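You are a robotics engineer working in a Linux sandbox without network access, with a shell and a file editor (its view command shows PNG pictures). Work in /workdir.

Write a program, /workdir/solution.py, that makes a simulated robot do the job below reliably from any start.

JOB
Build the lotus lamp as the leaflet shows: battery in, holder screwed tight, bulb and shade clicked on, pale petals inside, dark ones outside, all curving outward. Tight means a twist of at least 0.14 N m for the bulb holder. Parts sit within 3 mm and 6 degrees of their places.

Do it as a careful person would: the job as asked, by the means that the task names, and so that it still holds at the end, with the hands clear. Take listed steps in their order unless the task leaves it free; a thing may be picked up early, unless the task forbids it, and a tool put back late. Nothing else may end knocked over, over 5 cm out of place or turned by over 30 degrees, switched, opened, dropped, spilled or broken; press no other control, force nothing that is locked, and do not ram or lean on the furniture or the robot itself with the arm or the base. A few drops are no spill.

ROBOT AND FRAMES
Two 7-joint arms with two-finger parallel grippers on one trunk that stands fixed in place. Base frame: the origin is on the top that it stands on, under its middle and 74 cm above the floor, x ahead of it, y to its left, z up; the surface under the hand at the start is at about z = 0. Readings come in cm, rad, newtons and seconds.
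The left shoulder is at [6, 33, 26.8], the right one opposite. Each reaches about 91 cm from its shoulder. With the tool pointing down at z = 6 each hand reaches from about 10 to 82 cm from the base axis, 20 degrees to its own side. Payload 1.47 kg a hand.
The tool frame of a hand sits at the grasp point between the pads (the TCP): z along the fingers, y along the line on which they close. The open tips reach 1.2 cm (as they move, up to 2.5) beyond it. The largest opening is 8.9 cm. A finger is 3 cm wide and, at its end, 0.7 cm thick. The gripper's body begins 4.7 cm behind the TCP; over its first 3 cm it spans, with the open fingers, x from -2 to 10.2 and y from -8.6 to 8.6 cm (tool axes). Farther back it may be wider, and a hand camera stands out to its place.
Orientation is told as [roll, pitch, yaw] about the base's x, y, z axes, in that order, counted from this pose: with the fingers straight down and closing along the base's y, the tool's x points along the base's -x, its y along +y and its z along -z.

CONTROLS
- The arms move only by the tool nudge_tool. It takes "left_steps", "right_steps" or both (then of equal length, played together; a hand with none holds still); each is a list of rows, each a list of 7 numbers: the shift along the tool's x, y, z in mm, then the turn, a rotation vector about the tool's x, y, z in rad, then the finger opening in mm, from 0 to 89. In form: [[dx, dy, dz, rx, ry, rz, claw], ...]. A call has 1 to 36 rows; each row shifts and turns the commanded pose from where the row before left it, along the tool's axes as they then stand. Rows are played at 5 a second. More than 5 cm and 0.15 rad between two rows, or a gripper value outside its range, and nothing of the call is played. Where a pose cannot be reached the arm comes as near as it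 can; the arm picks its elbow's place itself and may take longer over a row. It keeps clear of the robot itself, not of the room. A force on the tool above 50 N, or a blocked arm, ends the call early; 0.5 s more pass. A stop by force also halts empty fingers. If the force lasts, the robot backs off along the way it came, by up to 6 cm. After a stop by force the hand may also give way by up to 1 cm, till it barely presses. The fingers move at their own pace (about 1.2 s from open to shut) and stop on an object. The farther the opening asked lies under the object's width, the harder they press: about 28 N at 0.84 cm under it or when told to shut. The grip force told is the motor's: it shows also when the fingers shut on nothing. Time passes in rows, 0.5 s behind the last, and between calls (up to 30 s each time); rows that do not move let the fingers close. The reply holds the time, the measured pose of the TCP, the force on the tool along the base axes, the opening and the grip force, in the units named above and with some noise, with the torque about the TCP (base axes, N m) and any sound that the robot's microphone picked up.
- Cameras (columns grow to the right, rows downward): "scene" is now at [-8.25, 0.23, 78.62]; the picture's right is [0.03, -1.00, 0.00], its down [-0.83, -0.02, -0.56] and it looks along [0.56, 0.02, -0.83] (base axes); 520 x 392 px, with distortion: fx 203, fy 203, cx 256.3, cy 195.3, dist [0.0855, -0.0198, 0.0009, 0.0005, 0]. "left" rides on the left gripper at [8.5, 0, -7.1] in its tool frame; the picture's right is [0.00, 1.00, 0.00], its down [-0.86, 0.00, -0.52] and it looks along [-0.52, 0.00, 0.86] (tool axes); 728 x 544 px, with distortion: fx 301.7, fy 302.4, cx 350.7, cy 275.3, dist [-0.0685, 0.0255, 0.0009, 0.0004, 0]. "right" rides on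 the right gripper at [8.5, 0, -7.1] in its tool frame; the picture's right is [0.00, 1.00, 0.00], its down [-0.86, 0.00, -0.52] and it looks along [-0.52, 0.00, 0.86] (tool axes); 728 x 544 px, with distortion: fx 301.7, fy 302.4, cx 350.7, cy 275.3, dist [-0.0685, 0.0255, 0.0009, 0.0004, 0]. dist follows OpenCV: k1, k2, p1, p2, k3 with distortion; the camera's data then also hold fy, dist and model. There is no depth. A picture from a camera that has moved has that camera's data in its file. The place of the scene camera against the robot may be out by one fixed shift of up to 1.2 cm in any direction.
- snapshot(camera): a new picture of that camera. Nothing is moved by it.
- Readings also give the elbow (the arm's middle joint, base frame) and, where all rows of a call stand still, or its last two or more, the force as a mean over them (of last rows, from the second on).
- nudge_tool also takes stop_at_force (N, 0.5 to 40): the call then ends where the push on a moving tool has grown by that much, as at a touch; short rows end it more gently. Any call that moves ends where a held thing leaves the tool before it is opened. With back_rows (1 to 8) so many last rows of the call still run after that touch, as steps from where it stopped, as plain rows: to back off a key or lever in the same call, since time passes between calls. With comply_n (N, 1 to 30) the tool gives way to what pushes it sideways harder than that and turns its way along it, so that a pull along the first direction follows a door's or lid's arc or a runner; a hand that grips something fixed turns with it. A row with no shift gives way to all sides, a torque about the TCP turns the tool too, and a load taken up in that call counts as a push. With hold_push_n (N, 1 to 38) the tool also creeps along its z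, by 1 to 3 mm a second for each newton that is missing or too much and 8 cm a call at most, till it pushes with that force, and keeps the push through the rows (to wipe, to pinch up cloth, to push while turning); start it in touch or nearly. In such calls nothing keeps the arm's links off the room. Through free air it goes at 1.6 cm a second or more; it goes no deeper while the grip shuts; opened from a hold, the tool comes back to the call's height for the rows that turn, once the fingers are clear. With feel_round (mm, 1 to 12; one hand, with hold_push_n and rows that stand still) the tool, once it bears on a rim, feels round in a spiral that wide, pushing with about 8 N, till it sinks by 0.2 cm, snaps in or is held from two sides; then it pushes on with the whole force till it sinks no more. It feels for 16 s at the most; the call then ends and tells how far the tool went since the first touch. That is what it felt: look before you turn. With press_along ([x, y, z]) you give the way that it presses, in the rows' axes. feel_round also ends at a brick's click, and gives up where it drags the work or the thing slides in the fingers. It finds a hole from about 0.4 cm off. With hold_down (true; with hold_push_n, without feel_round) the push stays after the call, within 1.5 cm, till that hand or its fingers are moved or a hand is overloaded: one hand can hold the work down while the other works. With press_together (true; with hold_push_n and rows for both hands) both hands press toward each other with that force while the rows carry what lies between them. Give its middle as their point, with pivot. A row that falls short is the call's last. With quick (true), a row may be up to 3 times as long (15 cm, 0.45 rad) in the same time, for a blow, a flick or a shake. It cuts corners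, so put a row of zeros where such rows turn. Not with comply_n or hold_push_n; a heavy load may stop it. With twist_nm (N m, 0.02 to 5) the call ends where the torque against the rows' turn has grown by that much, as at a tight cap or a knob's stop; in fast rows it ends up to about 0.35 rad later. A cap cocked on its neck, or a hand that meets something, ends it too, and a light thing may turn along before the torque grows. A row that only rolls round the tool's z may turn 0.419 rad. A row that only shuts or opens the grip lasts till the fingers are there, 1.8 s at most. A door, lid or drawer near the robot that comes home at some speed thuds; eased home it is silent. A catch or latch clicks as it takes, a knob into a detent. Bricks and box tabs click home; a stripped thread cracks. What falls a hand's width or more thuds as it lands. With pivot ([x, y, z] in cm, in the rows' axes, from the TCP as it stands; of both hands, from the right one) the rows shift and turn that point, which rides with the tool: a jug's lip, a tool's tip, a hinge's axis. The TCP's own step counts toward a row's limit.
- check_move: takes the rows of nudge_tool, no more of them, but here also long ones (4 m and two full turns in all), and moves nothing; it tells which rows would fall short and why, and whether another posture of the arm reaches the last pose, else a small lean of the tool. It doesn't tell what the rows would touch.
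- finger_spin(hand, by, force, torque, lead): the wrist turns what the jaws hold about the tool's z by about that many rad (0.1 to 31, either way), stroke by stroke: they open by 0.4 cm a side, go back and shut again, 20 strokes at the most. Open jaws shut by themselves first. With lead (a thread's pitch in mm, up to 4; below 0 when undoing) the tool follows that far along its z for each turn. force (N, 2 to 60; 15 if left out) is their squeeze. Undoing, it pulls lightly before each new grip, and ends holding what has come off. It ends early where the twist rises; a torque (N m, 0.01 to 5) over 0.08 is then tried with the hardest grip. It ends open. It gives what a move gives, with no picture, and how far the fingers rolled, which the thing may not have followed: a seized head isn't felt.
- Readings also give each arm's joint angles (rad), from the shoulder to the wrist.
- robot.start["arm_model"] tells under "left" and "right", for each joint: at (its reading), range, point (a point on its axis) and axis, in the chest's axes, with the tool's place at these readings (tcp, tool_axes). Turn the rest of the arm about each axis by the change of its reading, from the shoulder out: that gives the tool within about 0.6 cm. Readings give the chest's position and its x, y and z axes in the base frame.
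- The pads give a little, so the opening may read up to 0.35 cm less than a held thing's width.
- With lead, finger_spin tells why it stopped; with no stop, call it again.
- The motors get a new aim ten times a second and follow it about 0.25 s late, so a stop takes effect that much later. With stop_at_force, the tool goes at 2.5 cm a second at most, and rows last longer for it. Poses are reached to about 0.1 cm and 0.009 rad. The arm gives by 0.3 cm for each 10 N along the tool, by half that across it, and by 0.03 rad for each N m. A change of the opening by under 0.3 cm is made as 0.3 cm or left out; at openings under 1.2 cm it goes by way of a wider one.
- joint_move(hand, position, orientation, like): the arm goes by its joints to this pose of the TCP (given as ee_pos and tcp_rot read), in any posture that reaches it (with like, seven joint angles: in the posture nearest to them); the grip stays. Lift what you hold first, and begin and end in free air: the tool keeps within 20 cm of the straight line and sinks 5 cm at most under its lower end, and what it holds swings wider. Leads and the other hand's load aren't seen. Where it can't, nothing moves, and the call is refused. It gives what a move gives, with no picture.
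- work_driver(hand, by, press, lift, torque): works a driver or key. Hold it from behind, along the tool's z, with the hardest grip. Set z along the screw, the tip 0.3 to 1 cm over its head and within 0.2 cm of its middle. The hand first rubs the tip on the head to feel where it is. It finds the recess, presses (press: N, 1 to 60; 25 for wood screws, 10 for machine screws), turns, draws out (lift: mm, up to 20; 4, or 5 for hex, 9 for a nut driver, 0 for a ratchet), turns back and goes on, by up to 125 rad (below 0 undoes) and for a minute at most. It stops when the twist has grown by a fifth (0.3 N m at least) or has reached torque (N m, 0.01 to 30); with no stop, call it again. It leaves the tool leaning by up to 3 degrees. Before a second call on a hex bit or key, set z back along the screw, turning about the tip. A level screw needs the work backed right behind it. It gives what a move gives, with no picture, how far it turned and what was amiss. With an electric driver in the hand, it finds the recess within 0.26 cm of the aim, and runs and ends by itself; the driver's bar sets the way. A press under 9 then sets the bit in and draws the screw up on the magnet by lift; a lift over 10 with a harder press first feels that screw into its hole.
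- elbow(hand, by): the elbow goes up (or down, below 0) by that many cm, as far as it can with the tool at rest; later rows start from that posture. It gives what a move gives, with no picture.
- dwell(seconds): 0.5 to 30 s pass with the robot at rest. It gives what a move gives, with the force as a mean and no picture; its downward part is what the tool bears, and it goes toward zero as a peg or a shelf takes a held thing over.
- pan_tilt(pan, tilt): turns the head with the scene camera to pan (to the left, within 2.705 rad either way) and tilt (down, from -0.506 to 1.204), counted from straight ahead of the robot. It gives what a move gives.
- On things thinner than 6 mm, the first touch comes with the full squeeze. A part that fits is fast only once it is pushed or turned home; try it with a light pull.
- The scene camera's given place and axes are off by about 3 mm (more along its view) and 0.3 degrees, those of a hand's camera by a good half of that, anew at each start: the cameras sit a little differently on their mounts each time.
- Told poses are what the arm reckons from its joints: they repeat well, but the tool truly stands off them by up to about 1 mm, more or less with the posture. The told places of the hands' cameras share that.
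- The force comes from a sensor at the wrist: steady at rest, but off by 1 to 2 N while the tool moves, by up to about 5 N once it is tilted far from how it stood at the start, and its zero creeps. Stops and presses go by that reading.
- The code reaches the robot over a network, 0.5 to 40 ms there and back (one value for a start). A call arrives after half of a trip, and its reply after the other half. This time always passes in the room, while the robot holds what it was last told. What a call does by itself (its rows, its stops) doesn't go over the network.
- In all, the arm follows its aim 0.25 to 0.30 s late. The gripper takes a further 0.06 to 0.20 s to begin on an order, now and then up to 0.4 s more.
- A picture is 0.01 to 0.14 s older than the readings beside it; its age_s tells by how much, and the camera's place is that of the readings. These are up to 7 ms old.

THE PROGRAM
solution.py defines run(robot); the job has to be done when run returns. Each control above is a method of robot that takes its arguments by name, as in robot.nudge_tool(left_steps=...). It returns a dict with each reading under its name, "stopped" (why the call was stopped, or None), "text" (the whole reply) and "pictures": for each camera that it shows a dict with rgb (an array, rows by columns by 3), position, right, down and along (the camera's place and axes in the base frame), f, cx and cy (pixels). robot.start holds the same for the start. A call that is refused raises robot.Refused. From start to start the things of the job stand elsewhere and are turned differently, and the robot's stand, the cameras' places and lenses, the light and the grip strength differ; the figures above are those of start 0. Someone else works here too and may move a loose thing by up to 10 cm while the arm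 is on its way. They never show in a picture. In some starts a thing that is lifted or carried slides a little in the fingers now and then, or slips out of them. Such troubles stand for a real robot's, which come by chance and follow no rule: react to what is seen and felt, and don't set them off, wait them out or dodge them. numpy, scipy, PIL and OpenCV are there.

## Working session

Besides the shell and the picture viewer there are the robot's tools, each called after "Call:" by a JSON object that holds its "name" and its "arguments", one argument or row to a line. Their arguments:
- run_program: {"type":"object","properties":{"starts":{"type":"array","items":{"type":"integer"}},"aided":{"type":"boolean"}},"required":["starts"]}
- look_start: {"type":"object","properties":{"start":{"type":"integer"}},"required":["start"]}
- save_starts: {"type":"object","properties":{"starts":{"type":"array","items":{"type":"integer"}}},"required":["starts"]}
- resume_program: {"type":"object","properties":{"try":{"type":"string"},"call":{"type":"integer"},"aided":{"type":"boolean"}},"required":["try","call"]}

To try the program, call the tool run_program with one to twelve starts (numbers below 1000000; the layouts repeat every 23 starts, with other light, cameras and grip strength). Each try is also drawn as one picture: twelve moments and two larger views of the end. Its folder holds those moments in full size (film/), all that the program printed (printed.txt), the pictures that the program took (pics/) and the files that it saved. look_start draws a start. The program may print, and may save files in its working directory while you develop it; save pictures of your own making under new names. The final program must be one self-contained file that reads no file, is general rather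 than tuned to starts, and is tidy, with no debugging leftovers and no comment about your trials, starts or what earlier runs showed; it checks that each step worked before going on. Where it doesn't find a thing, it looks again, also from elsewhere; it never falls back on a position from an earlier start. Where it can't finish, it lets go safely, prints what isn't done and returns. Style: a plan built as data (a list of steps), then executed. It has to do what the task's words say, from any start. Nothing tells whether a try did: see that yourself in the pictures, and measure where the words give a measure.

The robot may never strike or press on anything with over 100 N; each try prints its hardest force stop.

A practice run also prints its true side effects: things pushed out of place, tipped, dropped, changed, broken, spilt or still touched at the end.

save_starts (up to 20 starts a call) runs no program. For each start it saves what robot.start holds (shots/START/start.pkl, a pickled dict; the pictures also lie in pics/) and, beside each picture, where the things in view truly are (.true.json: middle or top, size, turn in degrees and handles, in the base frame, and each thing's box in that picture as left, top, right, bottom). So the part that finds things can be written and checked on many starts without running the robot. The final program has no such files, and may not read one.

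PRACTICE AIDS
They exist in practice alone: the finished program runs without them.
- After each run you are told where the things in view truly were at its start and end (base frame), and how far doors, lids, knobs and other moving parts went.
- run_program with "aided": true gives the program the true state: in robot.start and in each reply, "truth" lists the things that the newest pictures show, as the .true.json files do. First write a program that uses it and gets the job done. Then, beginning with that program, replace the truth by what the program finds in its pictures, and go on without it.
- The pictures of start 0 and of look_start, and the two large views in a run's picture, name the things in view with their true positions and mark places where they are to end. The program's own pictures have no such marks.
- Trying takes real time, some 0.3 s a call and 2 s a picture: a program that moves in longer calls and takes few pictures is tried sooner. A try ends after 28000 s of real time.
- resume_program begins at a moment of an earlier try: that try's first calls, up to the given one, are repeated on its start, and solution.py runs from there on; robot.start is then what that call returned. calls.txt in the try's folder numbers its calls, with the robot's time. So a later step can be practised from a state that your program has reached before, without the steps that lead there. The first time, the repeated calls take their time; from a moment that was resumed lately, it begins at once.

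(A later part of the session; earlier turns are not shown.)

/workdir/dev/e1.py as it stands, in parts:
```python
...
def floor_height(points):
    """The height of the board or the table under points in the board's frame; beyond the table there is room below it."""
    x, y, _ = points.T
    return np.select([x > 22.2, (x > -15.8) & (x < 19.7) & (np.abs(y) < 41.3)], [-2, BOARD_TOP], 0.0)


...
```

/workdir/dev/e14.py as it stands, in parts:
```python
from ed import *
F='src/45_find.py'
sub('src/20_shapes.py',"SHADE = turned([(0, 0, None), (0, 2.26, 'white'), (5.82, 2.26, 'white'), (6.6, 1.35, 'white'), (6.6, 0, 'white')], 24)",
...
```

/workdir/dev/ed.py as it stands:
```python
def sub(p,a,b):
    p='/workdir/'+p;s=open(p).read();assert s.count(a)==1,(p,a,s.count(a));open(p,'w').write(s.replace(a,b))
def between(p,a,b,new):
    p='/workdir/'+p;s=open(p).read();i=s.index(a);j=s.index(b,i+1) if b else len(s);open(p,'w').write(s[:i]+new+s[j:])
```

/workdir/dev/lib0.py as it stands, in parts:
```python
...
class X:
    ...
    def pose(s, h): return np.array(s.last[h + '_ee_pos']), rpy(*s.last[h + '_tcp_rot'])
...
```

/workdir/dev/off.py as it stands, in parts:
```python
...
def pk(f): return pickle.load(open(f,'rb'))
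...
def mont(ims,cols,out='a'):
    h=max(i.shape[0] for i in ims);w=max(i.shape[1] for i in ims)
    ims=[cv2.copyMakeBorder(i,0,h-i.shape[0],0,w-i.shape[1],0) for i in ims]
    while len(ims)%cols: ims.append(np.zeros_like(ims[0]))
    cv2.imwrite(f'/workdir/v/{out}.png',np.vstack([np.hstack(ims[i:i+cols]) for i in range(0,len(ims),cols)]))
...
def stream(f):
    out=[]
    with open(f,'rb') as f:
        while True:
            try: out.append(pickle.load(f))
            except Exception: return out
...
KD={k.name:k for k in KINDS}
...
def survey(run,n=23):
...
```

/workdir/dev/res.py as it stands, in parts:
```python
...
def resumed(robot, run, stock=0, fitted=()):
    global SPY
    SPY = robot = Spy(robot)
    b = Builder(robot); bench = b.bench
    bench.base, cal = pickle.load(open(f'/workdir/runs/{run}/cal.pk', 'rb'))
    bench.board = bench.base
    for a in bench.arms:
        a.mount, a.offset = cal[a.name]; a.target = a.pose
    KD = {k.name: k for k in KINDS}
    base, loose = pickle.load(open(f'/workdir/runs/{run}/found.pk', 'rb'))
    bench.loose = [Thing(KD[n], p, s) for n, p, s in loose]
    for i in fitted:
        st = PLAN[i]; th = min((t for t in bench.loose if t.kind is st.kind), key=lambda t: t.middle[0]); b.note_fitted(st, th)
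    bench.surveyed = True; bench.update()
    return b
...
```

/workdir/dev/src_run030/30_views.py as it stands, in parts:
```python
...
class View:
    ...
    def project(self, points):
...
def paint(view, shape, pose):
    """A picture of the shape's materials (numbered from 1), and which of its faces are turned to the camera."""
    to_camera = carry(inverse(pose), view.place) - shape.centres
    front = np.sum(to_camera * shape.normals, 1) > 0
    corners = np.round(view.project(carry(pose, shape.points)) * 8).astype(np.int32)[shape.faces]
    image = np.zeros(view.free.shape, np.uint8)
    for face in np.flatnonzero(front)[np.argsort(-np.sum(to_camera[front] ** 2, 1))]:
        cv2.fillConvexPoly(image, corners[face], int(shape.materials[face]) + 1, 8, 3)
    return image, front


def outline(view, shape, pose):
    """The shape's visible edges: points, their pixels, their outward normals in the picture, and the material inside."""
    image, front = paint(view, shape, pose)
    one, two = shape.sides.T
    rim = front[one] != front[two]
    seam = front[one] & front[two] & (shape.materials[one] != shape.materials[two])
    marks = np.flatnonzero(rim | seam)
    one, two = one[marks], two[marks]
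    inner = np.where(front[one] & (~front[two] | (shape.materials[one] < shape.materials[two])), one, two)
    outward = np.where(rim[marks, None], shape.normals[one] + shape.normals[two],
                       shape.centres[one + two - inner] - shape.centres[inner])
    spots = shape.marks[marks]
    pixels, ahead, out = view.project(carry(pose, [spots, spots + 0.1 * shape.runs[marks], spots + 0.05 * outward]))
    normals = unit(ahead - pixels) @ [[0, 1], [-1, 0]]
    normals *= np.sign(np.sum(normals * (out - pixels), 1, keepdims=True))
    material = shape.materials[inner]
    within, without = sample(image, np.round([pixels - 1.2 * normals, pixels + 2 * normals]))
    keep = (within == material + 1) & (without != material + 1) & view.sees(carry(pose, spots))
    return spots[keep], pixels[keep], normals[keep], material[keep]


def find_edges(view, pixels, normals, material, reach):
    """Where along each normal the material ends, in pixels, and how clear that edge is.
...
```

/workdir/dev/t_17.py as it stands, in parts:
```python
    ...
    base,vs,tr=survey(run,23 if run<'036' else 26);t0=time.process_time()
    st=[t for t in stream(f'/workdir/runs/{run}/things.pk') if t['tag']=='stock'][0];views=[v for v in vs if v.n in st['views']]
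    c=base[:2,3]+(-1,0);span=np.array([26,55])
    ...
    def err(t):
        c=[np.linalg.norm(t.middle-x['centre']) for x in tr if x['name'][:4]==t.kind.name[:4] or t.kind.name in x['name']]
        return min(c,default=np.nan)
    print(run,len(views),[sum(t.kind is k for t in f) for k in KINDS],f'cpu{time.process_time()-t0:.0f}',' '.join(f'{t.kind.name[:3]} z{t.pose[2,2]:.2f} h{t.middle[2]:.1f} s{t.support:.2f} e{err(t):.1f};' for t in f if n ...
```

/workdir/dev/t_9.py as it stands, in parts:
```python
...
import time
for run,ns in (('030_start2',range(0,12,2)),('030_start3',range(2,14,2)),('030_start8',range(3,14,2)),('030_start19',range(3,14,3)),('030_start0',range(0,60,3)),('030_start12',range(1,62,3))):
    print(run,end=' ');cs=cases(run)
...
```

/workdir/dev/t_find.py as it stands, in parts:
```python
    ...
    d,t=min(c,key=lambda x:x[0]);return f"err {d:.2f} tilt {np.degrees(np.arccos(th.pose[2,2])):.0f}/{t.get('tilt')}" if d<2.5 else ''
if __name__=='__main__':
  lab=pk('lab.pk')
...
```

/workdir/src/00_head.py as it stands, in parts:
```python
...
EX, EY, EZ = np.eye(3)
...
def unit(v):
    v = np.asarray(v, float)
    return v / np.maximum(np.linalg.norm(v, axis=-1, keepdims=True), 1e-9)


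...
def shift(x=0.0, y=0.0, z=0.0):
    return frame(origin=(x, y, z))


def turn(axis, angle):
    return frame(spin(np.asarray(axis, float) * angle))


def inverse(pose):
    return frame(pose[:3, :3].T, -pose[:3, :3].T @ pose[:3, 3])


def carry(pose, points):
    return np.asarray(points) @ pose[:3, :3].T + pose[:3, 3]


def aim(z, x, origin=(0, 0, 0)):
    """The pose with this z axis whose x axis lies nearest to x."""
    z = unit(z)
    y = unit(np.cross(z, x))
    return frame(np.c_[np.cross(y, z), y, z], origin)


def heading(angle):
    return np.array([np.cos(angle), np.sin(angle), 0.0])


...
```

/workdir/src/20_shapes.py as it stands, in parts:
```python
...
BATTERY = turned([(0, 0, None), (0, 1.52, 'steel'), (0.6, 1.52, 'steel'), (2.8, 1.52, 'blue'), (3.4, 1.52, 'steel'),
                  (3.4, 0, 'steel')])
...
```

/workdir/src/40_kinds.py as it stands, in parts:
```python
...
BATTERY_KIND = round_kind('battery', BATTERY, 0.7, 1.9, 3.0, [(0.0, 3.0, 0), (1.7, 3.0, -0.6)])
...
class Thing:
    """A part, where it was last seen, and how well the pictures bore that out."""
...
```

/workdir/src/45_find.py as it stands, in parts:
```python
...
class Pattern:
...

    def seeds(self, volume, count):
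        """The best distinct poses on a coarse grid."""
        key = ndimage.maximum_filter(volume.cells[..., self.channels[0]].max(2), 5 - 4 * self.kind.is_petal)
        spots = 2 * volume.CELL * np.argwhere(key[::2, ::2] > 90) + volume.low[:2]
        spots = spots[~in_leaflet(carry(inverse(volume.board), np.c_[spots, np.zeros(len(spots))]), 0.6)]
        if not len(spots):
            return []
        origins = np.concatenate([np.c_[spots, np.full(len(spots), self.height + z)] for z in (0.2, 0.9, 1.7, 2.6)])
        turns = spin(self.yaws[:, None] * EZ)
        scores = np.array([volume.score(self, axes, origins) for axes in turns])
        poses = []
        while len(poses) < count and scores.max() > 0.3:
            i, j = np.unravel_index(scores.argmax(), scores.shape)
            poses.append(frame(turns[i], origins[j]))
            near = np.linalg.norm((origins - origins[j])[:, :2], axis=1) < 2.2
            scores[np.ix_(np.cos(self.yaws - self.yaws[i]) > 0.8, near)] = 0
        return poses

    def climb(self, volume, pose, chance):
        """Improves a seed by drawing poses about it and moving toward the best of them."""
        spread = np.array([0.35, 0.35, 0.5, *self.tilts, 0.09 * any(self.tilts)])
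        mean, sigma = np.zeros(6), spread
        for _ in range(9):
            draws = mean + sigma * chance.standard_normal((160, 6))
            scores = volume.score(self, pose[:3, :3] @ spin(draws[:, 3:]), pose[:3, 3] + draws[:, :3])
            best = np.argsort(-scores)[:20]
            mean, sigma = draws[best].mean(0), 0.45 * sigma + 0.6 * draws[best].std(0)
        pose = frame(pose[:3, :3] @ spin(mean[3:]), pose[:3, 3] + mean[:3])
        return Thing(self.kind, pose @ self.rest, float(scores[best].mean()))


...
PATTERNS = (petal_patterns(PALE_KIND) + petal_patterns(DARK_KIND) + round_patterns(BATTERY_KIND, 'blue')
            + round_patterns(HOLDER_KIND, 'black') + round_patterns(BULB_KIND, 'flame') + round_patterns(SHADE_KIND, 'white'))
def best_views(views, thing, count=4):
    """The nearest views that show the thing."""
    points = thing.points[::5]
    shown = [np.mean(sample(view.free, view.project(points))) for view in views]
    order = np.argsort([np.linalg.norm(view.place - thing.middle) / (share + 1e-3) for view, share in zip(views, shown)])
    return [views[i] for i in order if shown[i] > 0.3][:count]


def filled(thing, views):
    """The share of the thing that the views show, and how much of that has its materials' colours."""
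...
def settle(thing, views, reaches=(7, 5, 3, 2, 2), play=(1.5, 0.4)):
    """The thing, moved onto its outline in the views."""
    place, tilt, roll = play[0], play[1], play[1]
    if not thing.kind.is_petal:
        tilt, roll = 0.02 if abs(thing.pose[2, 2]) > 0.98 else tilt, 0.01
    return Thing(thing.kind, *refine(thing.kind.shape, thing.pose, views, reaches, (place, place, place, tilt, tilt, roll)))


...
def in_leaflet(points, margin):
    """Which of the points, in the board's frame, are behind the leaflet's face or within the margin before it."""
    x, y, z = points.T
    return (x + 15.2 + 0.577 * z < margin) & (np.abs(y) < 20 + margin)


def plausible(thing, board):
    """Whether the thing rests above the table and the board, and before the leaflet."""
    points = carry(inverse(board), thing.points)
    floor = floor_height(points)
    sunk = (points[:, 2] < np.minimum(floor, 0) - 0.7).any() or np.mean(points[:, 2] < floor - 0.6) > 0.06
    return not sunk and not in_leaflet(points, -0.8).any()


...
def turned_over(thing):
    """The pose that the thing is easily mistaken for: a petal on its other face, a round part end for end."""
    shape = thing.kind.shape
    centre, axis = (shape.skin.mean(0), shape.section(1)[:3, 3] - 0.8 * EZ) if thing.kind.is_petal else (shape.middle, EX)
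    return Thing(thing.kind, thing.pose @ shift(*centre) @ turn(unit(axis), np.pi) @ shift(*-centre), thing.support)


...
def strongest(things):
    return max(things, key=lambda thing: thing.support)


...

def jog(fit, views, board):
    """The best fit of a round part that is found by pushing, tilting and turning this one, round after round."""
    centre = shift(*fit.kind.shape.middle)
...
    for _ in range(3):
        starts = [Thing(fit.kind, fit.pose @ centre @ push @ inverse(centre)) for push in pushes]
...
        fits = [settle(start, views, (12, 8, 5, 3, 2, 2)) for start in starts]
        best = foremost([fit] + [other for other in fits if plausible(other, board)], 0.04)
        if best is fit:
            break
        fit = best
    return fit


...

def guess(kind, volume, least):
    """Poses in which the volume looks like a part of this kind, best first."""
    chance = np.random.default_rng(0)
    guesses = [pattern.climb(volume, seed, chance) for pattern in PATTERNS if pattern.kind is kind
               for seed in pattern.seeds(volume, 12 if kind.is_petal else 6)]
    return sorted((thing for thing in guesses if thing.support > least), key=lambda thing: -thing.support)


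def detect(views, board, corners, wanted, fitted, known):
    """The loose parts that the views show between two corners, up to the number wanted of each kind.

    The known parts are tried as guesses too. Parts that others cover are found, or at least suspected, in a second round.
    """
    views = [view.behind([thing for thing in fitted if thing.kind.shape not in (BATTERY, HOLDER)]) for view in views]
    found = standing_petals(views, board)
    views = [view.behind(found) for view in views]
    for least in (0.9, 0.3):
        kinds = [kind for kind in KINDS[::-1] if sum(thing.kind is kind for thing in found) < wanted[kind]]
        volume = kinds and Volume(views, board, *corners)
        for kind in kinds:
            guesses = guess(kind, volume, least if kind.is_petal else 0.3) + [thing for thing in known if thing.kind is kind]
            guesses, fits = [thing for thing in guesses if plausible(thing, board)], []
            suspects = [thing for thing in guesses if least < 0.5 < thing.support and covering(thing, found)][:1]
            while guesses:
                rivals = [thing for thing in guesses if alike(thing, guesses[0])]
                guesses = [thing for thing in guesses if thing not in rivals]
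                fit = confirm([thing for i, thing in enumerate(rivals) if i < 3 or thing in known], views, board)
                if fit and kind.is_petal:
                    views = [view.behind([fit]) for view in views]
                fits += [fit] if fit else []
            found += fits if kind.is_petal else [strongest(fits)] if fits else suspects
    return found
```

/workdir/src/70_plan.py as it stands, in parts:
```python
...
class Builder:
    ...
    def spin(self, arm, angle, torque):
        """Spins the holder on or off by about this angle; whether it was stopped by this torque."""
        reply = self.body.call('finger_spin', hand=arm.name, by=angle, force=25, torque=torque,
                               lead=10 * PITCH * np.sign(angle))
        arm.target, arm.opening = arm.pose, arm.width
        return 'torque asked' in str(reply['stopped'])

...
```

```bash
cd /workdir/dev && python3 t_17.py 030_start2 030_start3 v | grep -E "^ +(shade|battery)" | cut -c1-150; cat > t_20.py <<'E'
from off import *
def edgepic(v,t,half=(50,40),sc=4):
    c=v.project(t.middle);x0,y0=np.clip(np.array(c)-half,0,np.array([728,544])-2*np.array(half)).astype(int)
    im=cv2.resize(v.rgb[y0:y0+2*half[1],x0:x0+2*half[0],::-1],None,fx=sc,fy=sc,interpolation=cv2.INTER_CUBIC)
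    s,p,n,m=outline(v,t.kind.shape,t.pose)
    if len(s):
      o,cl=find_edges(v,p,n,m,2)
      for u,k in zip((p-[x0,y0]+.5)*sc-.5,cl/(1+o**2)): cv2.circle(im,(int(u[0]*16),int(u[1]*16)),20,(0,int(255*min(1,k*1.5)),int(255*(1-min(1,k*1.5)))),-1,cv2.LINE_AA,4)
    return im
if __name__=='__main__':
  ims=[]
  for run,name in (('030_start2','battery'),('030_start3','shade'),('037_start110','shade'),('036_start108','battery')):
    base,vs,tr=survey(run,23);st=[t for t in stream(f'/workdir/runs/{run}/things.pk') if t['tag']=='stock'][0]
    t=[Thing(KD[n],T,s) for n,T,s in st['loose'] if n==name][0];near=best_views(vs[6:],t);r=settle(t,near,(3,2,2));print(r.middle,r.pose[:3,2],r.support,filled(r,near))
    ims+=[edgepic(v,r) for v in near]
  mont(ims,4)
E
python3 t_20.py
```

```text
    shade [62.46 18.3   5.78] 0.56 2 None 0.1
    shade [15.77 31.94  5.91] 0.5 1 None 0.0
    shade [62.7  16.23  2.96] 0.5 3 (array([62.53, 16.16,  3.04]), array([ 0.96,  0.29, -0.01]), 0.6) 1.1
    shade [15.5  19.51  6.14] 0.49 1 None 0.0
    shade [29.21 20.08  4.98] 0.49 1 None 0.0
    shade [29.25 22.64  5.01] 0.44 1 None 0.0
    shade [ 62.61 -27.1    3.85] 0.34 1 None 0.0
    battery [ 62.76 -22.84   4.45] 0.52 2 None 0.0
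    battery [ 61.66 -20.59   4.47] 0.49 2 None 0.0
    battery [ 62.21 -24.73   2.99] 0.47 3 None 0.0
    shade [61.83  7.36  6.44] 0.61 2 (array([62.51,  8.6 ,  4.44]), array([-0.2 ,  0.9 ,  0.38]), 0.31) 1.0
    shade [ 15.33 -32.81   5.12] 0.48 1 None 0.0
    shade [62.95  8.64  3.72] 0.46 2 (array([61.57,  9.07,  3.5 ]), array([-0.96,  0.  , -0.29]), 0.41) 1.3
    shade [15.82 24.64  5.59] 0.45 1 None 0.0
    shade [61.18  7.02  4.26] 0.43 1 None 0.0
    shade [15.69 33.84  5.49] 0.42 1 None 0.0
    battery [ 40.97 -12.47   2.45] 0.49 2 (array([ 40.95, -12.48,   2.61]), array([0., 0., 1.]), 0.53) 0.8
[ 63.01 -26.21   2.61] [-0.01  0.01  1.  ] 0.3715272201394387 (np.float64(1.0026420079260239), 0.8064858290969305)Traceback (most recent call last):
  File "/workdir/dev/t_20.py", line 14, in <module>
    t=[Thing(KD[n],T,s) for n,T,s in st['loose'] if n==name][0];near=best_views(vs[6:],t);r=settle(t,near,(3,2,2));print(r.middle,r.pose[:3,2],r.support,filled(r,near))
      ~~~~~~~~~~~~~~~~~~~~~~~~~~~~~~~~~~~~~~~~~~~~~~~~~~~~~~^^^
IndexError: list index out of range
```

View /workdir/v/a.png

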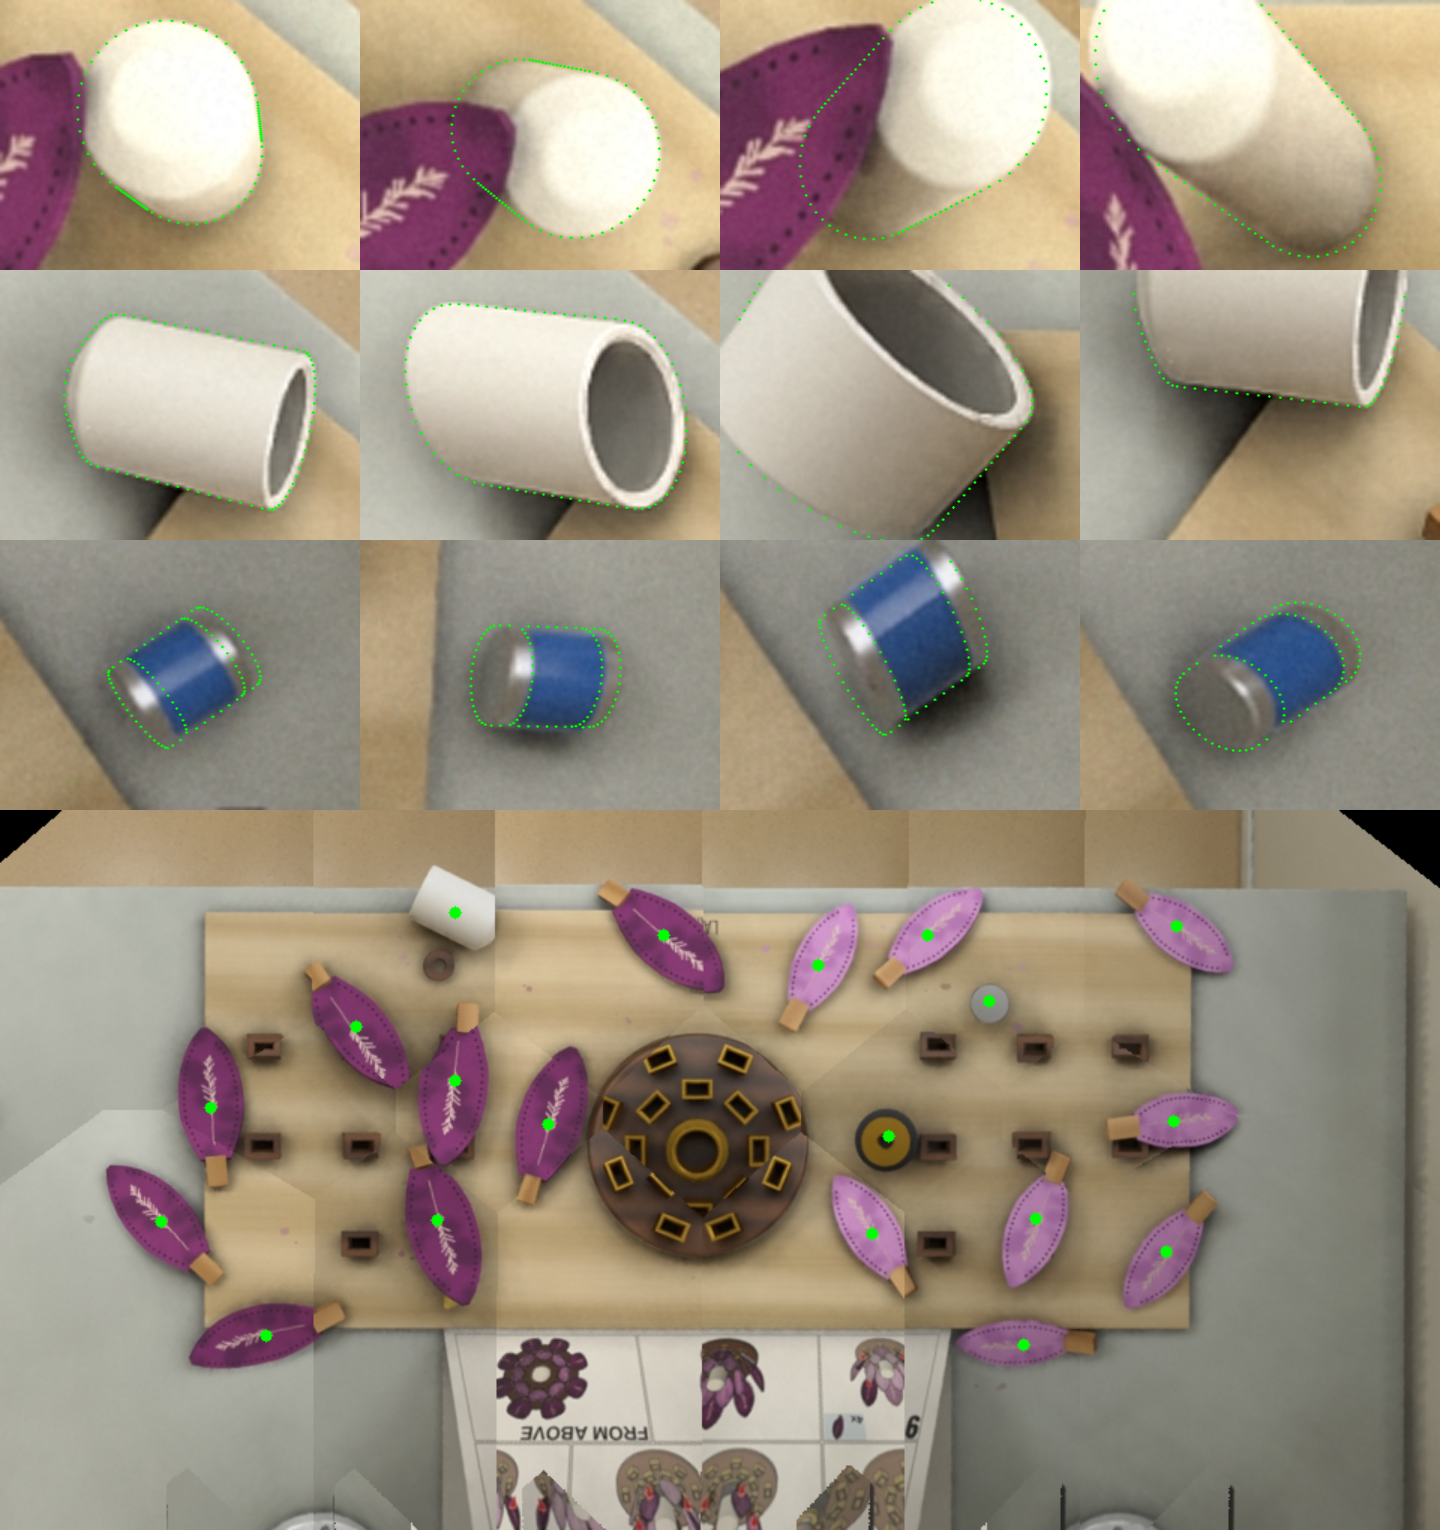

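```bash
cd /workdir/dev && cat > e15.py <<'E'
from ed import *
F='src/45_find.py'
between(F,"    def seeds(self","        turns = spin(",'''    def seeds(self, volume, count, heights):
        """The best distinct poses on a coarse grid, at these heights, or else on the board or the table."""
        key = ndimage.maximum_filter(volume.cells[..., self.channels[0]].max(2), 5 - 4 * self.kind.is_petal)
        spots = 2 * volume.CELL * np.argwhere(key[::2, ::2, None] > 90) + volume.low
        spots = spots[~in_leaflet(carry(inverse(volume.board), spots), 0.6)]
        if not len(spots):
            return []
        heights = heights or [floor_height(carry(inverse(volume.board), spots)).clip(0)[:, None]]
        origins = np.concatenate([spots + (self.height + z) * EZ for z in heights])
''')
sub(F,'''    def climb(self, volume, pose, chance):''','''    def climb(self, volume, pose, chance, rise):''')
sub(F,"np.array([0.35, 0.35, 0.5, *self.tilts","np.array([0.35, 0.35, rise, *self.tilts")
between(F,"    guesses = [pattern.climb(","    return sorted((thing",'''    searches = [(12, (0.2, 0.9, 1.7, 2.6))] if kind.is_petal else [(5, ()), (3, (1.7, 2.6, 3.5))]
    guesses = [pattern.climb(volume, seed, chance, 0.5 if heights else 0.03) for pattern in PATTERNS if pattern.kind is kind
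               for count, heights in searches for seed in pattern.seeds(volume, count, heights)]
''')
between(F,"def jog(","def guess(",'''def credit(thing, board):
    """How far a fit is to be believed; a round part most likely lies or stands level on the board or the table."""
    points = carry(inverse(board), thing.points)
    level = not 0.17 < abs(thing.pose[2, 2]) < 0.985 and abs((points[:, 2] - floor_height(points)).min()) < 0.35
    return thing.support + 0.07 * (level and not thing.kind.is_petal) if plausible(thing, board) else 0.0


def jog(fit, views, board):
    """The best fit of a round part that is found by pushing, tilting and turning this one, round after round."""
    centre = shift(*fit.kind.shape.middle)
    pushes = [shift(z=z) for z in (-1, 1, -2, 2)] + [turn(heading(angle), 0.33) for angle in np.arange(4) * np.pi / 2]
    for _ in range(3):
        starts = [Thing(fit.kind, fit.pose @ centre @ push @ inverse(centre)) for push in pushes]
        starts += [turned_over(start) for start in [fit] + starts[:4]]
        best = max((settle(start, views, (12, 8, 5, 3, 2, 2)) for start in starts), key=lambda thing: credit(thing, board))
        if credit(best, board) < credit(fit, board) + 0.02:
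            break
        fit = best
    return fit


def confirm(guesses, views, board):
    """The best fit from these guesses at one part; None if the views don't bear it out."""
    near, kind = best_views(views, guesses[0]), guesses[0].kind
    fits = [settle(guess, near) for guess in guesses if len(near) > 1 and np.all(np.greater(filled(guess, near), (0.25, 0.4)))]
    if not fits:
        return None
    if kind.is_petal:
        fits.append(settle(turned_over(strongest(fits)), near, (12, 8, 5, 3, 2, 2)))
    else:
        fits = [jog(fit, near, board) for fit in sorted(fits, key=lambda thing: -thing.support)[:3]]
    fit = settle(max(fits, key=lambda thing: credit(thing, board)), near, (5, 3, 2))
    good = credit(fit, board) > (0.42 if kind.is_petal else 0.34) and filled(fit, near)[1] > (0.58 if kind.is_petal else 0.5)
    return (turned_over(fit) if kind is BATTERY_KIND and fit.pose[2, 2] < -0.85 else fit) if good else None


''')
sub(F,"if i < 3 or thing in known]","if i < (3 if kind.is_petal else 7) or thing in known]")
sub(F,"found += fits if kind.is_petal else [strongest(fits)] if fits else suspects","found += fits if kind.is_petal else sorted(fits, key=lambda thing: -credit(thing, board))[:1] or suspects")
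E
python3 e15.py; sed -i "s/return min(c,default=np.nan)/return min(c,default=np.nan)\n    pe=[err(t) for t in f if t.kind.is_petal];print('pe',np.sort(pe)[-4:].round(1),end=' ')/" t_17.py
A="036_start101 036_start102 036_start103 036_start105 036_start106 036_start107 036_start108 036_start109 030_start0 030_start2 030_start3 030_start5"; B="037_start110 037_start112 037_start113 037_start114 037_start93 037_start96 037_start99 030_start6 030_start8 030_start12 030_start19"
(python3 t_17.py $A > /tmp/o1 &  python3 t_17.py $B > /tmp/o2; wait); cat /tmp/o1 /tmp/o2 | sed 's/ enan//g'
```

```text
pe [ 0.2  0.2  0.3 16.4] 036_start101 17 [1, 1, 1, 1, 8, 8] cpu25 sha z0.00 h3.1 s0.52; bul z0.11 h1.8 s0.85; hol z1.00 h3.1 s0.60; bat z1.00 h2.5 s0.55 e0.1;
pe [ 0.2  0.2  0.3 12.7] 036_start102 17 [1, 1, 1, 1, 8, 8] cpu30 sha z0.01 h3.0 s0.50; bul z0.06 h2.2 s0.58; hol z1.00 h3.1 s0.60; bat z1.00 h2.6 s0.49 e0.1;
pe [ 0.1  0.1  0.2 13.4] 036_start103 17 [1, 1, 1, 1, 8, 8] cpu32 sha z1.00 h3.9 s0.46; bul z0.06 h1.9 s0.76; hol z1.00 h3.1 s0.66; bat z1.00 h2.6 s0.48 e0.1;
pe [ 0.2  0.2  0.2 18. ] 036_start105 17 [1, 1, 1, 1, 8, 8] cpu22 sha z-0.00 h3.1 s0.53; bul z0.05 h0.9 s0.66; hol z1.00 h3.1 s0.65; bat z1.00 h2.6 s0.43 e0.1;
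pe [0.2 0.2 0.2 4.8] 036_start106 17 [1, 1, 1, 1, 8, 8] cpu24 sha z-0.24 h3.0 s0.47; bul z0.08 h1.9 s0.65; hol z1.00 h3.1 s0.65; bat z1.00 h2.6 s0.45 e0.0;
pe [ 0.2  0.3  0.3 13.4] 036_start107 17 [1, 1, 1, 1, 8, 8] cpu27 sha z-0.03 h3.0 s0.55; bul z0.07 h1.8 s0.69; hol z0.93 h2.8 s0.67; bat z1.00 h2.6 s0.45 e0.2;
pe [0.2 0.2 0.2 7.6] 036_start108 17 [1, 1, 1, 1, 8, 8] cpu26 sha z0.03 h3.2 s0.45; bul z0.14 h1.8 s0.62; hol z1.00 h3.0 s0.61; bat z1.00 h2.6 s0.39 e0.0;
pe [0.2 0.2 0.2 9.4] 036_start109 17 [1, 1, 1, 1, 8, 8] cpu25 sha z0.01 h3.0 s0.55; bul z0.12 h2.1 s0.79; hol z1.00 h3.3 s0.51; bat z1.00 h2.6 s0.48 e0.0;
pe [0.2 0.2 0.3 7.7] 030_start0 17 [1, 1, 1, 1, 8, 8] cpu26 sha z0.03 h3.0 s0.49; bul z0.12 h2.0 s0.72; hol z1.00 h3.1 s0.54; bat z1.00 h2.5 s0.68 e0.1;
pe [0.2 0.2 0.3 8.3] 030_start2 17 [1, 1, 1, 1, 8, 8] cpu22 sha z-0.01 h3.1 s0.61; bul z0.12 h1.9 s0.72; hol z1.00 h3.2 s0.60; bat z1.00 h2.5 s0.35 e0.2;
pe [ 0.3  0.3  0.3 10.7] 030_start3 17 [1, 1, 1, 1, 8, 8] cpu24 sha z-0.29 h3.5 s0.41; bul z0.15 h1.9 s0.64; hol z1.00 h3.3 s0.50; bat z1.00 h2.6 s0.53 e0.1;
pe [ 0.2  0.2  0.3 14.8] 030_start5 17 [1, 1, 1, 1, 8, 8] cpu27 sha z-0.01 h3.2 s0.59; bul z0.07 h1.9 s0.71; hol z0.97 h2.7 s0.68; bat z1.00 h2.6 s0.45 e0.1;
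pe [ 0.2  0.2  0.3 11.2] 037_start110 17 [1, 1, 1, 1, 8, 8] cpu26 sha z0.03 h3.2 s0.39; bul z0.15 h1.9 s0.72; hol z1.00 h3.2 s0.59; bat z1.00 h2.5 s0.41 e0.1;
pe [ 0.2  0.2  0.2 12.3] 037_start112 17 [1, 1, 1, 1, 8, 8] cpu25 sha z1.00 h4.2 s0.54; bul z0.04 h2.0 s0.88; hol z1.00 h3.0 s0.64; bat z1.00 h2.5 s0.63 e0.1;
pe [ 0.1  0.2  0.2 14.4] 037_start113 17 [1, 1, 1, 1, 8, 8] cpu25 sha z-0.00 h3.3 s0.59; bul z0.10 h2.0 s0.83; hol z1.00 h3.0 s0.61; bat z1.00 h2.5 s0.56 e0.1;
pe [0.1 0.1 0.2 8.8] 037_start114 17 [1, 1, 1, 1, 8, 8] cpu21 sha z-0.02 h3.0 s0.58; bul z0.09 h1.9 s0.67; hol z1.00 h3.1 s0.58; bat z1.00 h2.5 s0.48 e0.1;
pe [ 0.2  0.3  0.3 12. ] 037_start93 17 [1, 1, 1, 1, 8, 8] cpu25 sha z-0.01 h3.1 s0.68; bul z0.13 h2.0 s0.54; hol z1.00 h3.0 s0.59; bat z0.10 h1.1 s0.35 e0.4;
pe [ 0.2  0.2  0.2 11. ] 037_start96 17 [1, 1, 1, 1, 8, 8] cpu27 sha z-0.00 h3.0 s0.68; bul z0.07 h1.9 s0.74; hol z1.00 h3.2 s0.55; bat z1.00 h2.5 s0.65 e0.1;
pe [ 0.2  0.2  0.2 13.3] 037_start99 17 [1, 1, 1, 1, 8, 8] cpu20 sha z-0.01 h3.1 s0.58; bul z0.06 h1.9 s0.75; hol z1.00 h3.1 s0.58; bat z1.00 h2.5 s0.53 e0.1;
pe [0.2 0.3 0.3 6.7] 030_start6 17 [1, 1, 1, 1, 8, 8] cpu24 sha z-0.02 h3.1 s0.62; bul z0.08 h1.8 s0.76; hol z1.00 h2.9 s0.68; bat z1.00 h2.5 s0.53 e0.1;
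pe [0.2 0.2 0.3 9.2] 030_start8 17 [1, 1, 1, 1, 8, 8] cpu22 sha z0.00 h3.1 s0.58; bul z0.05 h1.8 s0.58; hol z1.00 h3.2 s0.58; bat z1.00 h2.6 s0.49 e0.1;
pe [ 0.1  0.2  0.2 12.1] 030_start12 17 [1, 1, 1, 1, 8, 8] cpu23 sha z0.01 h3.1 s0.47; bul z0.13 h2.0 s0.68; hol z1.00 h3.0 s0.61; bat z1.00 h2.5 s0.54 e0.1;
pe [ 0.2  0.2  0.2 11.1] 030_start19 17 [1, 1, 1, 1, 8, 8] cpu25 sha z-0.02 h3.1 s0.62; bul z0.13 h1.8 s0.78; hol z1.00 h3.1 s0.62; bat z-0.04 h1.6 s0.45 e0.1;
```

```bash
cd /workdir/dev && cat > t_21.py <<'E'
from t_20 import *
ims=[]
for a in sys.argv[1:]:
    run,name=a.split(':')
    base,vs,tr=survey(run,23);b,f=pk(f'/workdir/runs/{run}/found.pk');f=[Thing(KD[n],T,s) for n,T,s in f]
    t=[t for t in f if t.kind.name==name][0];print(a,t.middle,t.pose[:3,2],t.support)
    ims+=[edgepic(v,t,(60,50),3) for v in best_views(vs[6:23],t)]
mont(ims,4)
E
python3 t_21.py 030_start3:shade 037_start110:shade 036_start102:bulb
```

```text
030_start3:shade [61.57  9.06  3.5 ] [-0.96  0.   -0.29] 0.41106885209139266
037_start110:shade [62.26 36.69  3.2 ] [-0.45 -0.89  0.03] 0.3861818681321465
036_start102:bulb [33.08 22.83  2.23] [-0.61 -0.79  0.06] 0.5808307618005947
```

View /workdir/v/a.png

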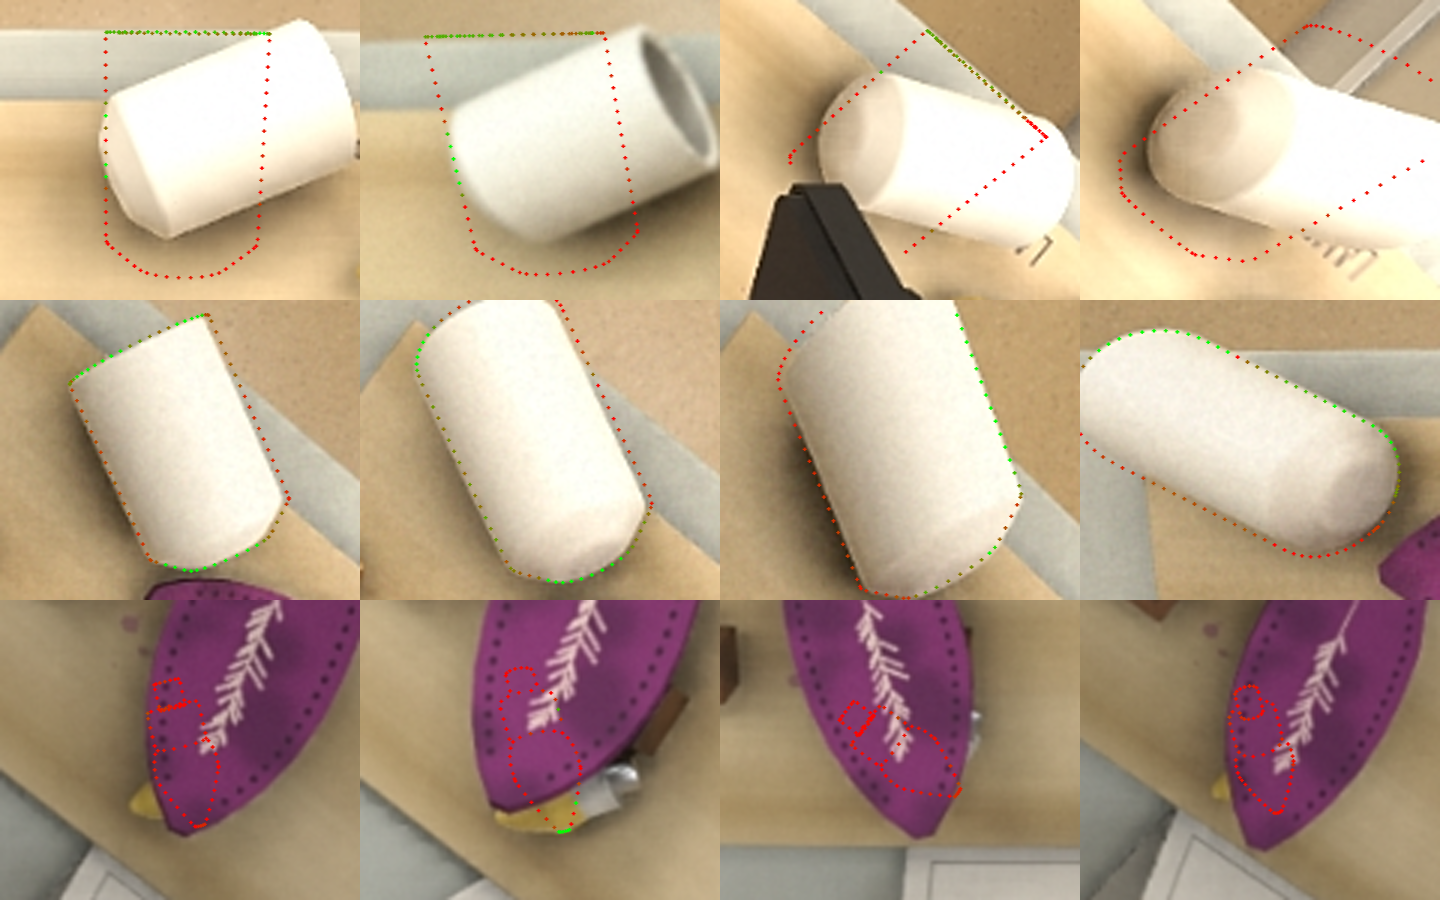

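```bash
cd /workdir/dev && grep -n "paint(" ../src/*.py | cut -c1-170; cat > e16.py <<'E'
from ed import *
F='src/30_views.py'
sub(F,'''and which of its faces are turned to the camera."""''','''and how squarely each face is turned to the camera."""''')
sub(F,'''    front = np.sum(to_camera * shape.normals, 1) > 0
''','''    facing = np.sum(unit(to_camera) * shape.normals, 1)
    front = facing > 0
''')
sub(F,"    return image, front\n","    return image, facing\n")
sub(F,'''    image, front = paint(view, shape, pose)
    one, two = shape.sides.T
''','''    image, facing = paint(view, shape, pose)
    front, (one, two) = facing > 0, shape.sides.T
''')
sub(F,"seam = front[one] & front[two] & (shape","seam = front[one] & front[two] & (facing[one] + facing[two] > 0.5) & (shape")
F='src/45_find.py'
between(F,"def jog(","def confirm(",'''def jog(fit, views, board):
    """The best fit of a round part that is found by laying this one every way, then by pushing and tilting it."""
    def best_of(poses):
        fits = [settle(Thing(fit.kind, pose), views, (12, 8, 5, 3, 2, 2)) for pose in poses]
        return max(fits, key=lambda thing: credit(thing, board))

    centre, ground = shift(*fit.kind.shape.middle), floor_height(carry(inverse(board), [fit.middle])).clip(0)[0]
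    rests = [shift(*fit.middle[:2], ground + pattern.height) @ turn(EZ, yaw) @ pattern.rest
             for pattern in PATTERNS if pattern.kind is fit.kind for yaw in pattern.yaws[::4]]
    pushes = [shift(z=z) @ turn(EX, angle) for z in (-1.8, -0.9, 0, 0.9, 1.8) for angle in (0, np.pi)]
    pushes += [turn(heading(angle), 0.33) for angle in np.arange(4) * np.pi / 2]
    fit = best_of([fit.pose] + rests)
    for _ in range(2):
        fit = best_of([fit.pose @ centre @ push @ inverse(centre) for push in pushes])
    return fit


''')
sub(F,"key=lambda thing: -thing.support)[:3]]","key=lambda thing: -thing.support)[:2]]")
E
python3 e16.py
A="036_start101 036_start102 036_start103 036_start105 036_start106 036_start107 036_start108 036_start109 030_start0 030_start2 030_start3 030_start5"; B="037_start110 037_start112 037_start113 037_start114 037_start93 037_start96 037_start99 030_start6 030_start8 030_start12 030_start19"
(python3 t_17.py $A > /tmp/o1 &  python3 t_17.py $B > /tmp/o2; wait); cat /tmp/o1 /tmp/o2 | sed 's/ enan//g; s/^pe \[ *[0-9.]* *[0-9.]* *\([0-9.]*\).*\] 0/\1 0/'
```

```text
../src/30_views.py:78:                mask |= paint(self, thing.kind.shape, thing.pose)[0]
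../src/30_views.py:102:def paint(view, shape, pose):
../src/30_views.py:115:    image, front = paint(view, shape, pose)
../src/45_find.py:151:        image = paint(view, thing.kind.shape, thing.pose)[0][::2, ::2]
0.3 036_start101 17 [1, 1, 1, 1, 8, 8] cpu31 sha z0.00 h3.1 s0.52; bul z0.11 h1.8 s0.86; hol z1.00 h3.1 s0.60; bat z1.00 h2.5 s0.66 e0.1;
0.3 036_start102 17 [1, 1, 1, 1, 8, 8] cpu36 sha z0.01 h3.0 s0.49; bul z-0.09 h2.2 s0.51; hol z1.00 h3.1 s0.59; bat z1.00 h2.6 s0.52 e0.2;
0.2 036_start103 17 [1, 1, 1, 1, 8, 8] cpu39 sha z1.00 h4.1 s0.51; bul z0.05 h1.9 s0.76; hol z1.00 h3.1 s0.65; bat z1.00 h2.6 s0.54 e0.1;
0.2 036_start105 17 [1, 1, 1, 1, 8, 8] cpu30 sha z-0.00 h3.1 s0.53; bul z0.05 h0.9 s0.66; hol z1.00 h3.1 s0.64; bat z1.00 h2.6 s0.55 e0.1;
0.2 036_start106 17 [1, 1, 1, 1, 8, 8] cpu29 sha z-0.29 h2.9 s0.43; bul z0.08 h1.9 s0.65; hol z1.00 h3.1 s0.65; bat z1.00 h2.5 s0.58 e0.1;
0.3 036_start107 17 [1, 1, 1, 1, 8, 8] cpu29 sha z-0.03 h3.0 s0.55; bul z0.07 h1.8 s0.70; hol z-0.54 h2.1 s0.37; bat z1.00 h2.6 s0.48 e0.2;
0.2 036_start108 17 [1, 1, 1, 1, 8, 8] cpu31 sha z0.02 h3.1 s0.51; bul z0.14 h1.8 s0.62; hol z1.00 h3.0 s0.61; bat z1.00 h2.6 s0.44 e0.1;
0.2 036_start109 17 [1, 1, 1, 1, 8, 8] cpu29 sha z0.01 h3.0 s0.54; bul z0.12 h2.1 s0.79; hol z1.00 h3.3 s0.52; bat z1.00 h2.5 s0.61 e0.1;
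0.3 030_start0 17 [1, 1, 1, 1, 8, 8] cpu32 sha z0.03 h3.0 s0.49; bul z0.14 h2.0 s0.71; hol z1.00 h3.0 s0.54; bat z1.00 h2.5 s0.79 e0.1;
0.3 030_start2 17 [1, 1, 1, 1, 8, 8] cpu27 sha z-0.01 h3.0 s0.63; bul z0.12 h1.9 s0.72; hol z1.00 h3.2 s0.60; bat z1.00 h2.5 s0.40 e0.2;
0.3 030_start3 17 [1, 1, 1, 1, 8, 8] cpu29 sha z0.00 h3.1 s0.44; bul z0.15 h1.9 s0.63; hol z1.00 h3.3 s0.50; bat z1.00 h2.6 s0.69 e0.1;
0.3 030_start5 17 [1, 1, 1, 1, 8, 8] cpu33 sha z-0.01 h3.2 s0.59; bul z0.07 h1.9 s0.72; hol z0.97 h2.7 s0.68; bat z1.00 h2.6 s0.46 e0.1;
0.3 037_start110 17 [1, 1, 1, 1, 8, 8] cpu30 sha z0.03 h3.2 s0.39; bul z0.12 h1.9 s0.72; hol z1.00 h3.2 s0.58; bat z1.00 h2.5 s0.52 e0.2;
0.2 037_start112 17 [1, 1, 1, 1, 8, 8] cpu30 sha z1.00 h4.2 s0.54; bul z0.04 h2.0 s0.89; hol z1.00 h3.0 s0.65; bat z1.00 h2.5 s0.69 e0.1;
0.2 037_start113 17 [1, 1, 1, 1, 8, 8] cpu27 sha z0.00 h3.2 s0.71; bul z0.11 h2.0 s0.84; hol z1.00 h3.0 s0.61; bat z1.00 h2.5 s0.67 e0.1;
0.2 037_start114 17 [1, 1, 1, 1, 8, 8] cpu27 sha z-0.02 h3.0 s0.70; bul z0.09 h1.9 s0.68; hol z1.00 h3.1 s0.58; bat z1.00 h2.5 s0.55 e0.1;
0.3 037_start93 17 [1, 1, 1, 1, 8, 8] cpu30 sha z-0.01 h3.1 s0.67; bul z0.14 h2.0 s0.54; hol z1.00 h3.0 s0.59; bat z-0.09 h1.1 s0.34 e0.5;
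0.2 037_start96 17 [1, 1, 1, 1, 8, 8] cpu37 sha z0.00 h3.0 s0.73; bul z0.08 h1.9 s0.74; hol z1.00 h3.2 s0.55; bat z1.00 h2.5 s0.73 e0.1;
0.2 037_start99 17 [1, 1, 1, 1, 8, 8] cpu24 sha z-0.01 h3.1 s0.61; bul z0.06 h1.9 s0.75; hol z1.00 h3.1 s0.58; bat z1.00 h2.5 s0.56 e0.1;
0.3 030_start6 17 [1, 1, 1, 1, 8, 8] cpu30 sha z-0.02 h3.1 s0.60; bul z0.09 h1.8 s0.76; hol z1.00 h2.9 s0.67; bat z1.00 h2.5 s0.63 e0.2;
0.3 030_start8 17 [1, 1, 1, 1, 8, 8] cpu25 sha z0.00 h3.1 s0.58; bul z0.06 h1.8 s0.59; hol z1.00 h3.2 s0.58; bat z1.00 h2.6 s0.59 e0.1;
0.2 030_start12 17 [1, 1, 1, 1, 8, 8] cpu30 sha z0.01 h3.1 s0.47; bul z0.13 h2.0 s0.68; hol z1.00 h3.0 s0.61; bat z1.00 h2.5 s0.67 e0.2;
0.2 030_start19 17 [1, 1, 1, 1, 8, 8] cpu31 sha z-0.02 h3.1 s0.61; bul z0.13 h1.8 s0.78; hol z1.00 h3.1 s0.62; bat z0.04 h1.6 s0.46 e0.1;
```

```bash
cd /workdir/dev && cat > e17.py <<'E'
from ed import *
F='src/45_find.py'
between(F,"    rests = [shift(","    fit = best_of([fit.pose] + rests)",'''    leans = [shift()] + [turn(heading(angle), 0.33) for angle in np.arange(4) * np.pi / 2]
    rests = [shift(*fit.middle[:2], ground + pattern.height) @ way @ pattern.rest for pattern in PATTERNS if pattern.kind is fit.kind
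             for way in ([turn(EZ, yaw) for yaw in pattern.yaws[::4]] if any(pattern.tilts) else leans)]
    pushes = [shift(z=z) @ turn(EX, angle) for z in (-1.8, -0.9, 0, 0.9, 1.8) for angle in (0, np.pi)] + leans[1:]
''')
E
python3 e17.py; python3 t_17.py 036_start107 | cut -c1-200; cat > t_22.py <<'E'
from t_20 import *
run='037_start93';base,vs,tr=survey(run,23);b,f=pk(f'/workdir/runs/{run}/found.pk');f=[Thing(KD[n],T,s) for n,T,s in f]
t=[t for t in f if t.kind.name=='battery'][0];x=[x for x in tr if 'batt' in x['name']][0];print(x,t.middle,t.pose[:3,2])
near=best_views(vs[6:23],t);u=Thing(t.kind,aim(t.pose[:3,2]*(1,1,0),EZ,x['centre'])@shift(*-BATTERY.middle))
print(settle(u,near,(2,),(0.01,0.01)).support,[v.place for v in near]);r=settle(u,near,(3,2,2));print(r.middle,r.support)
mont([edgepic(v,k,(30,25),6) for k in (t,u) for v in near],4)
E
python3 t_22.py
```

```text
pe [ 0.2  0.3  0.3 13.4] 036_start107 17 [1, 1, 1, 1, 8, 8] cpu35 sha z-0.03 h3.0 s0.55 enan; bul z0.07 h1.8 s0.70 enan; hol z0.93 h2.8 s0.67 enan; bat z1.00 h2.6 s0.48 e0.2;
{'name': 'battery pack', 'centre': [48.2, -42.4, 1.5], 'size': [3.0, 3.0, 3.4], 'yaw': -3.0, 'tilt': 90, 'foot_top_z': [-0.2, 3.2]} [ 48.02 -42.53   1.1 ] [-0.   -1.   -0.09]
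0.1825051452641981 [array([ 56.86, -37.22,  29.76]), array([ 46.94, -31.14,  29.78]), array([ 36.85, -36.92,  29.85]), array([ 56.95, -23.26,  29.74])]
[ 48.03 -42.52   1.11] 0.339107372603831
```

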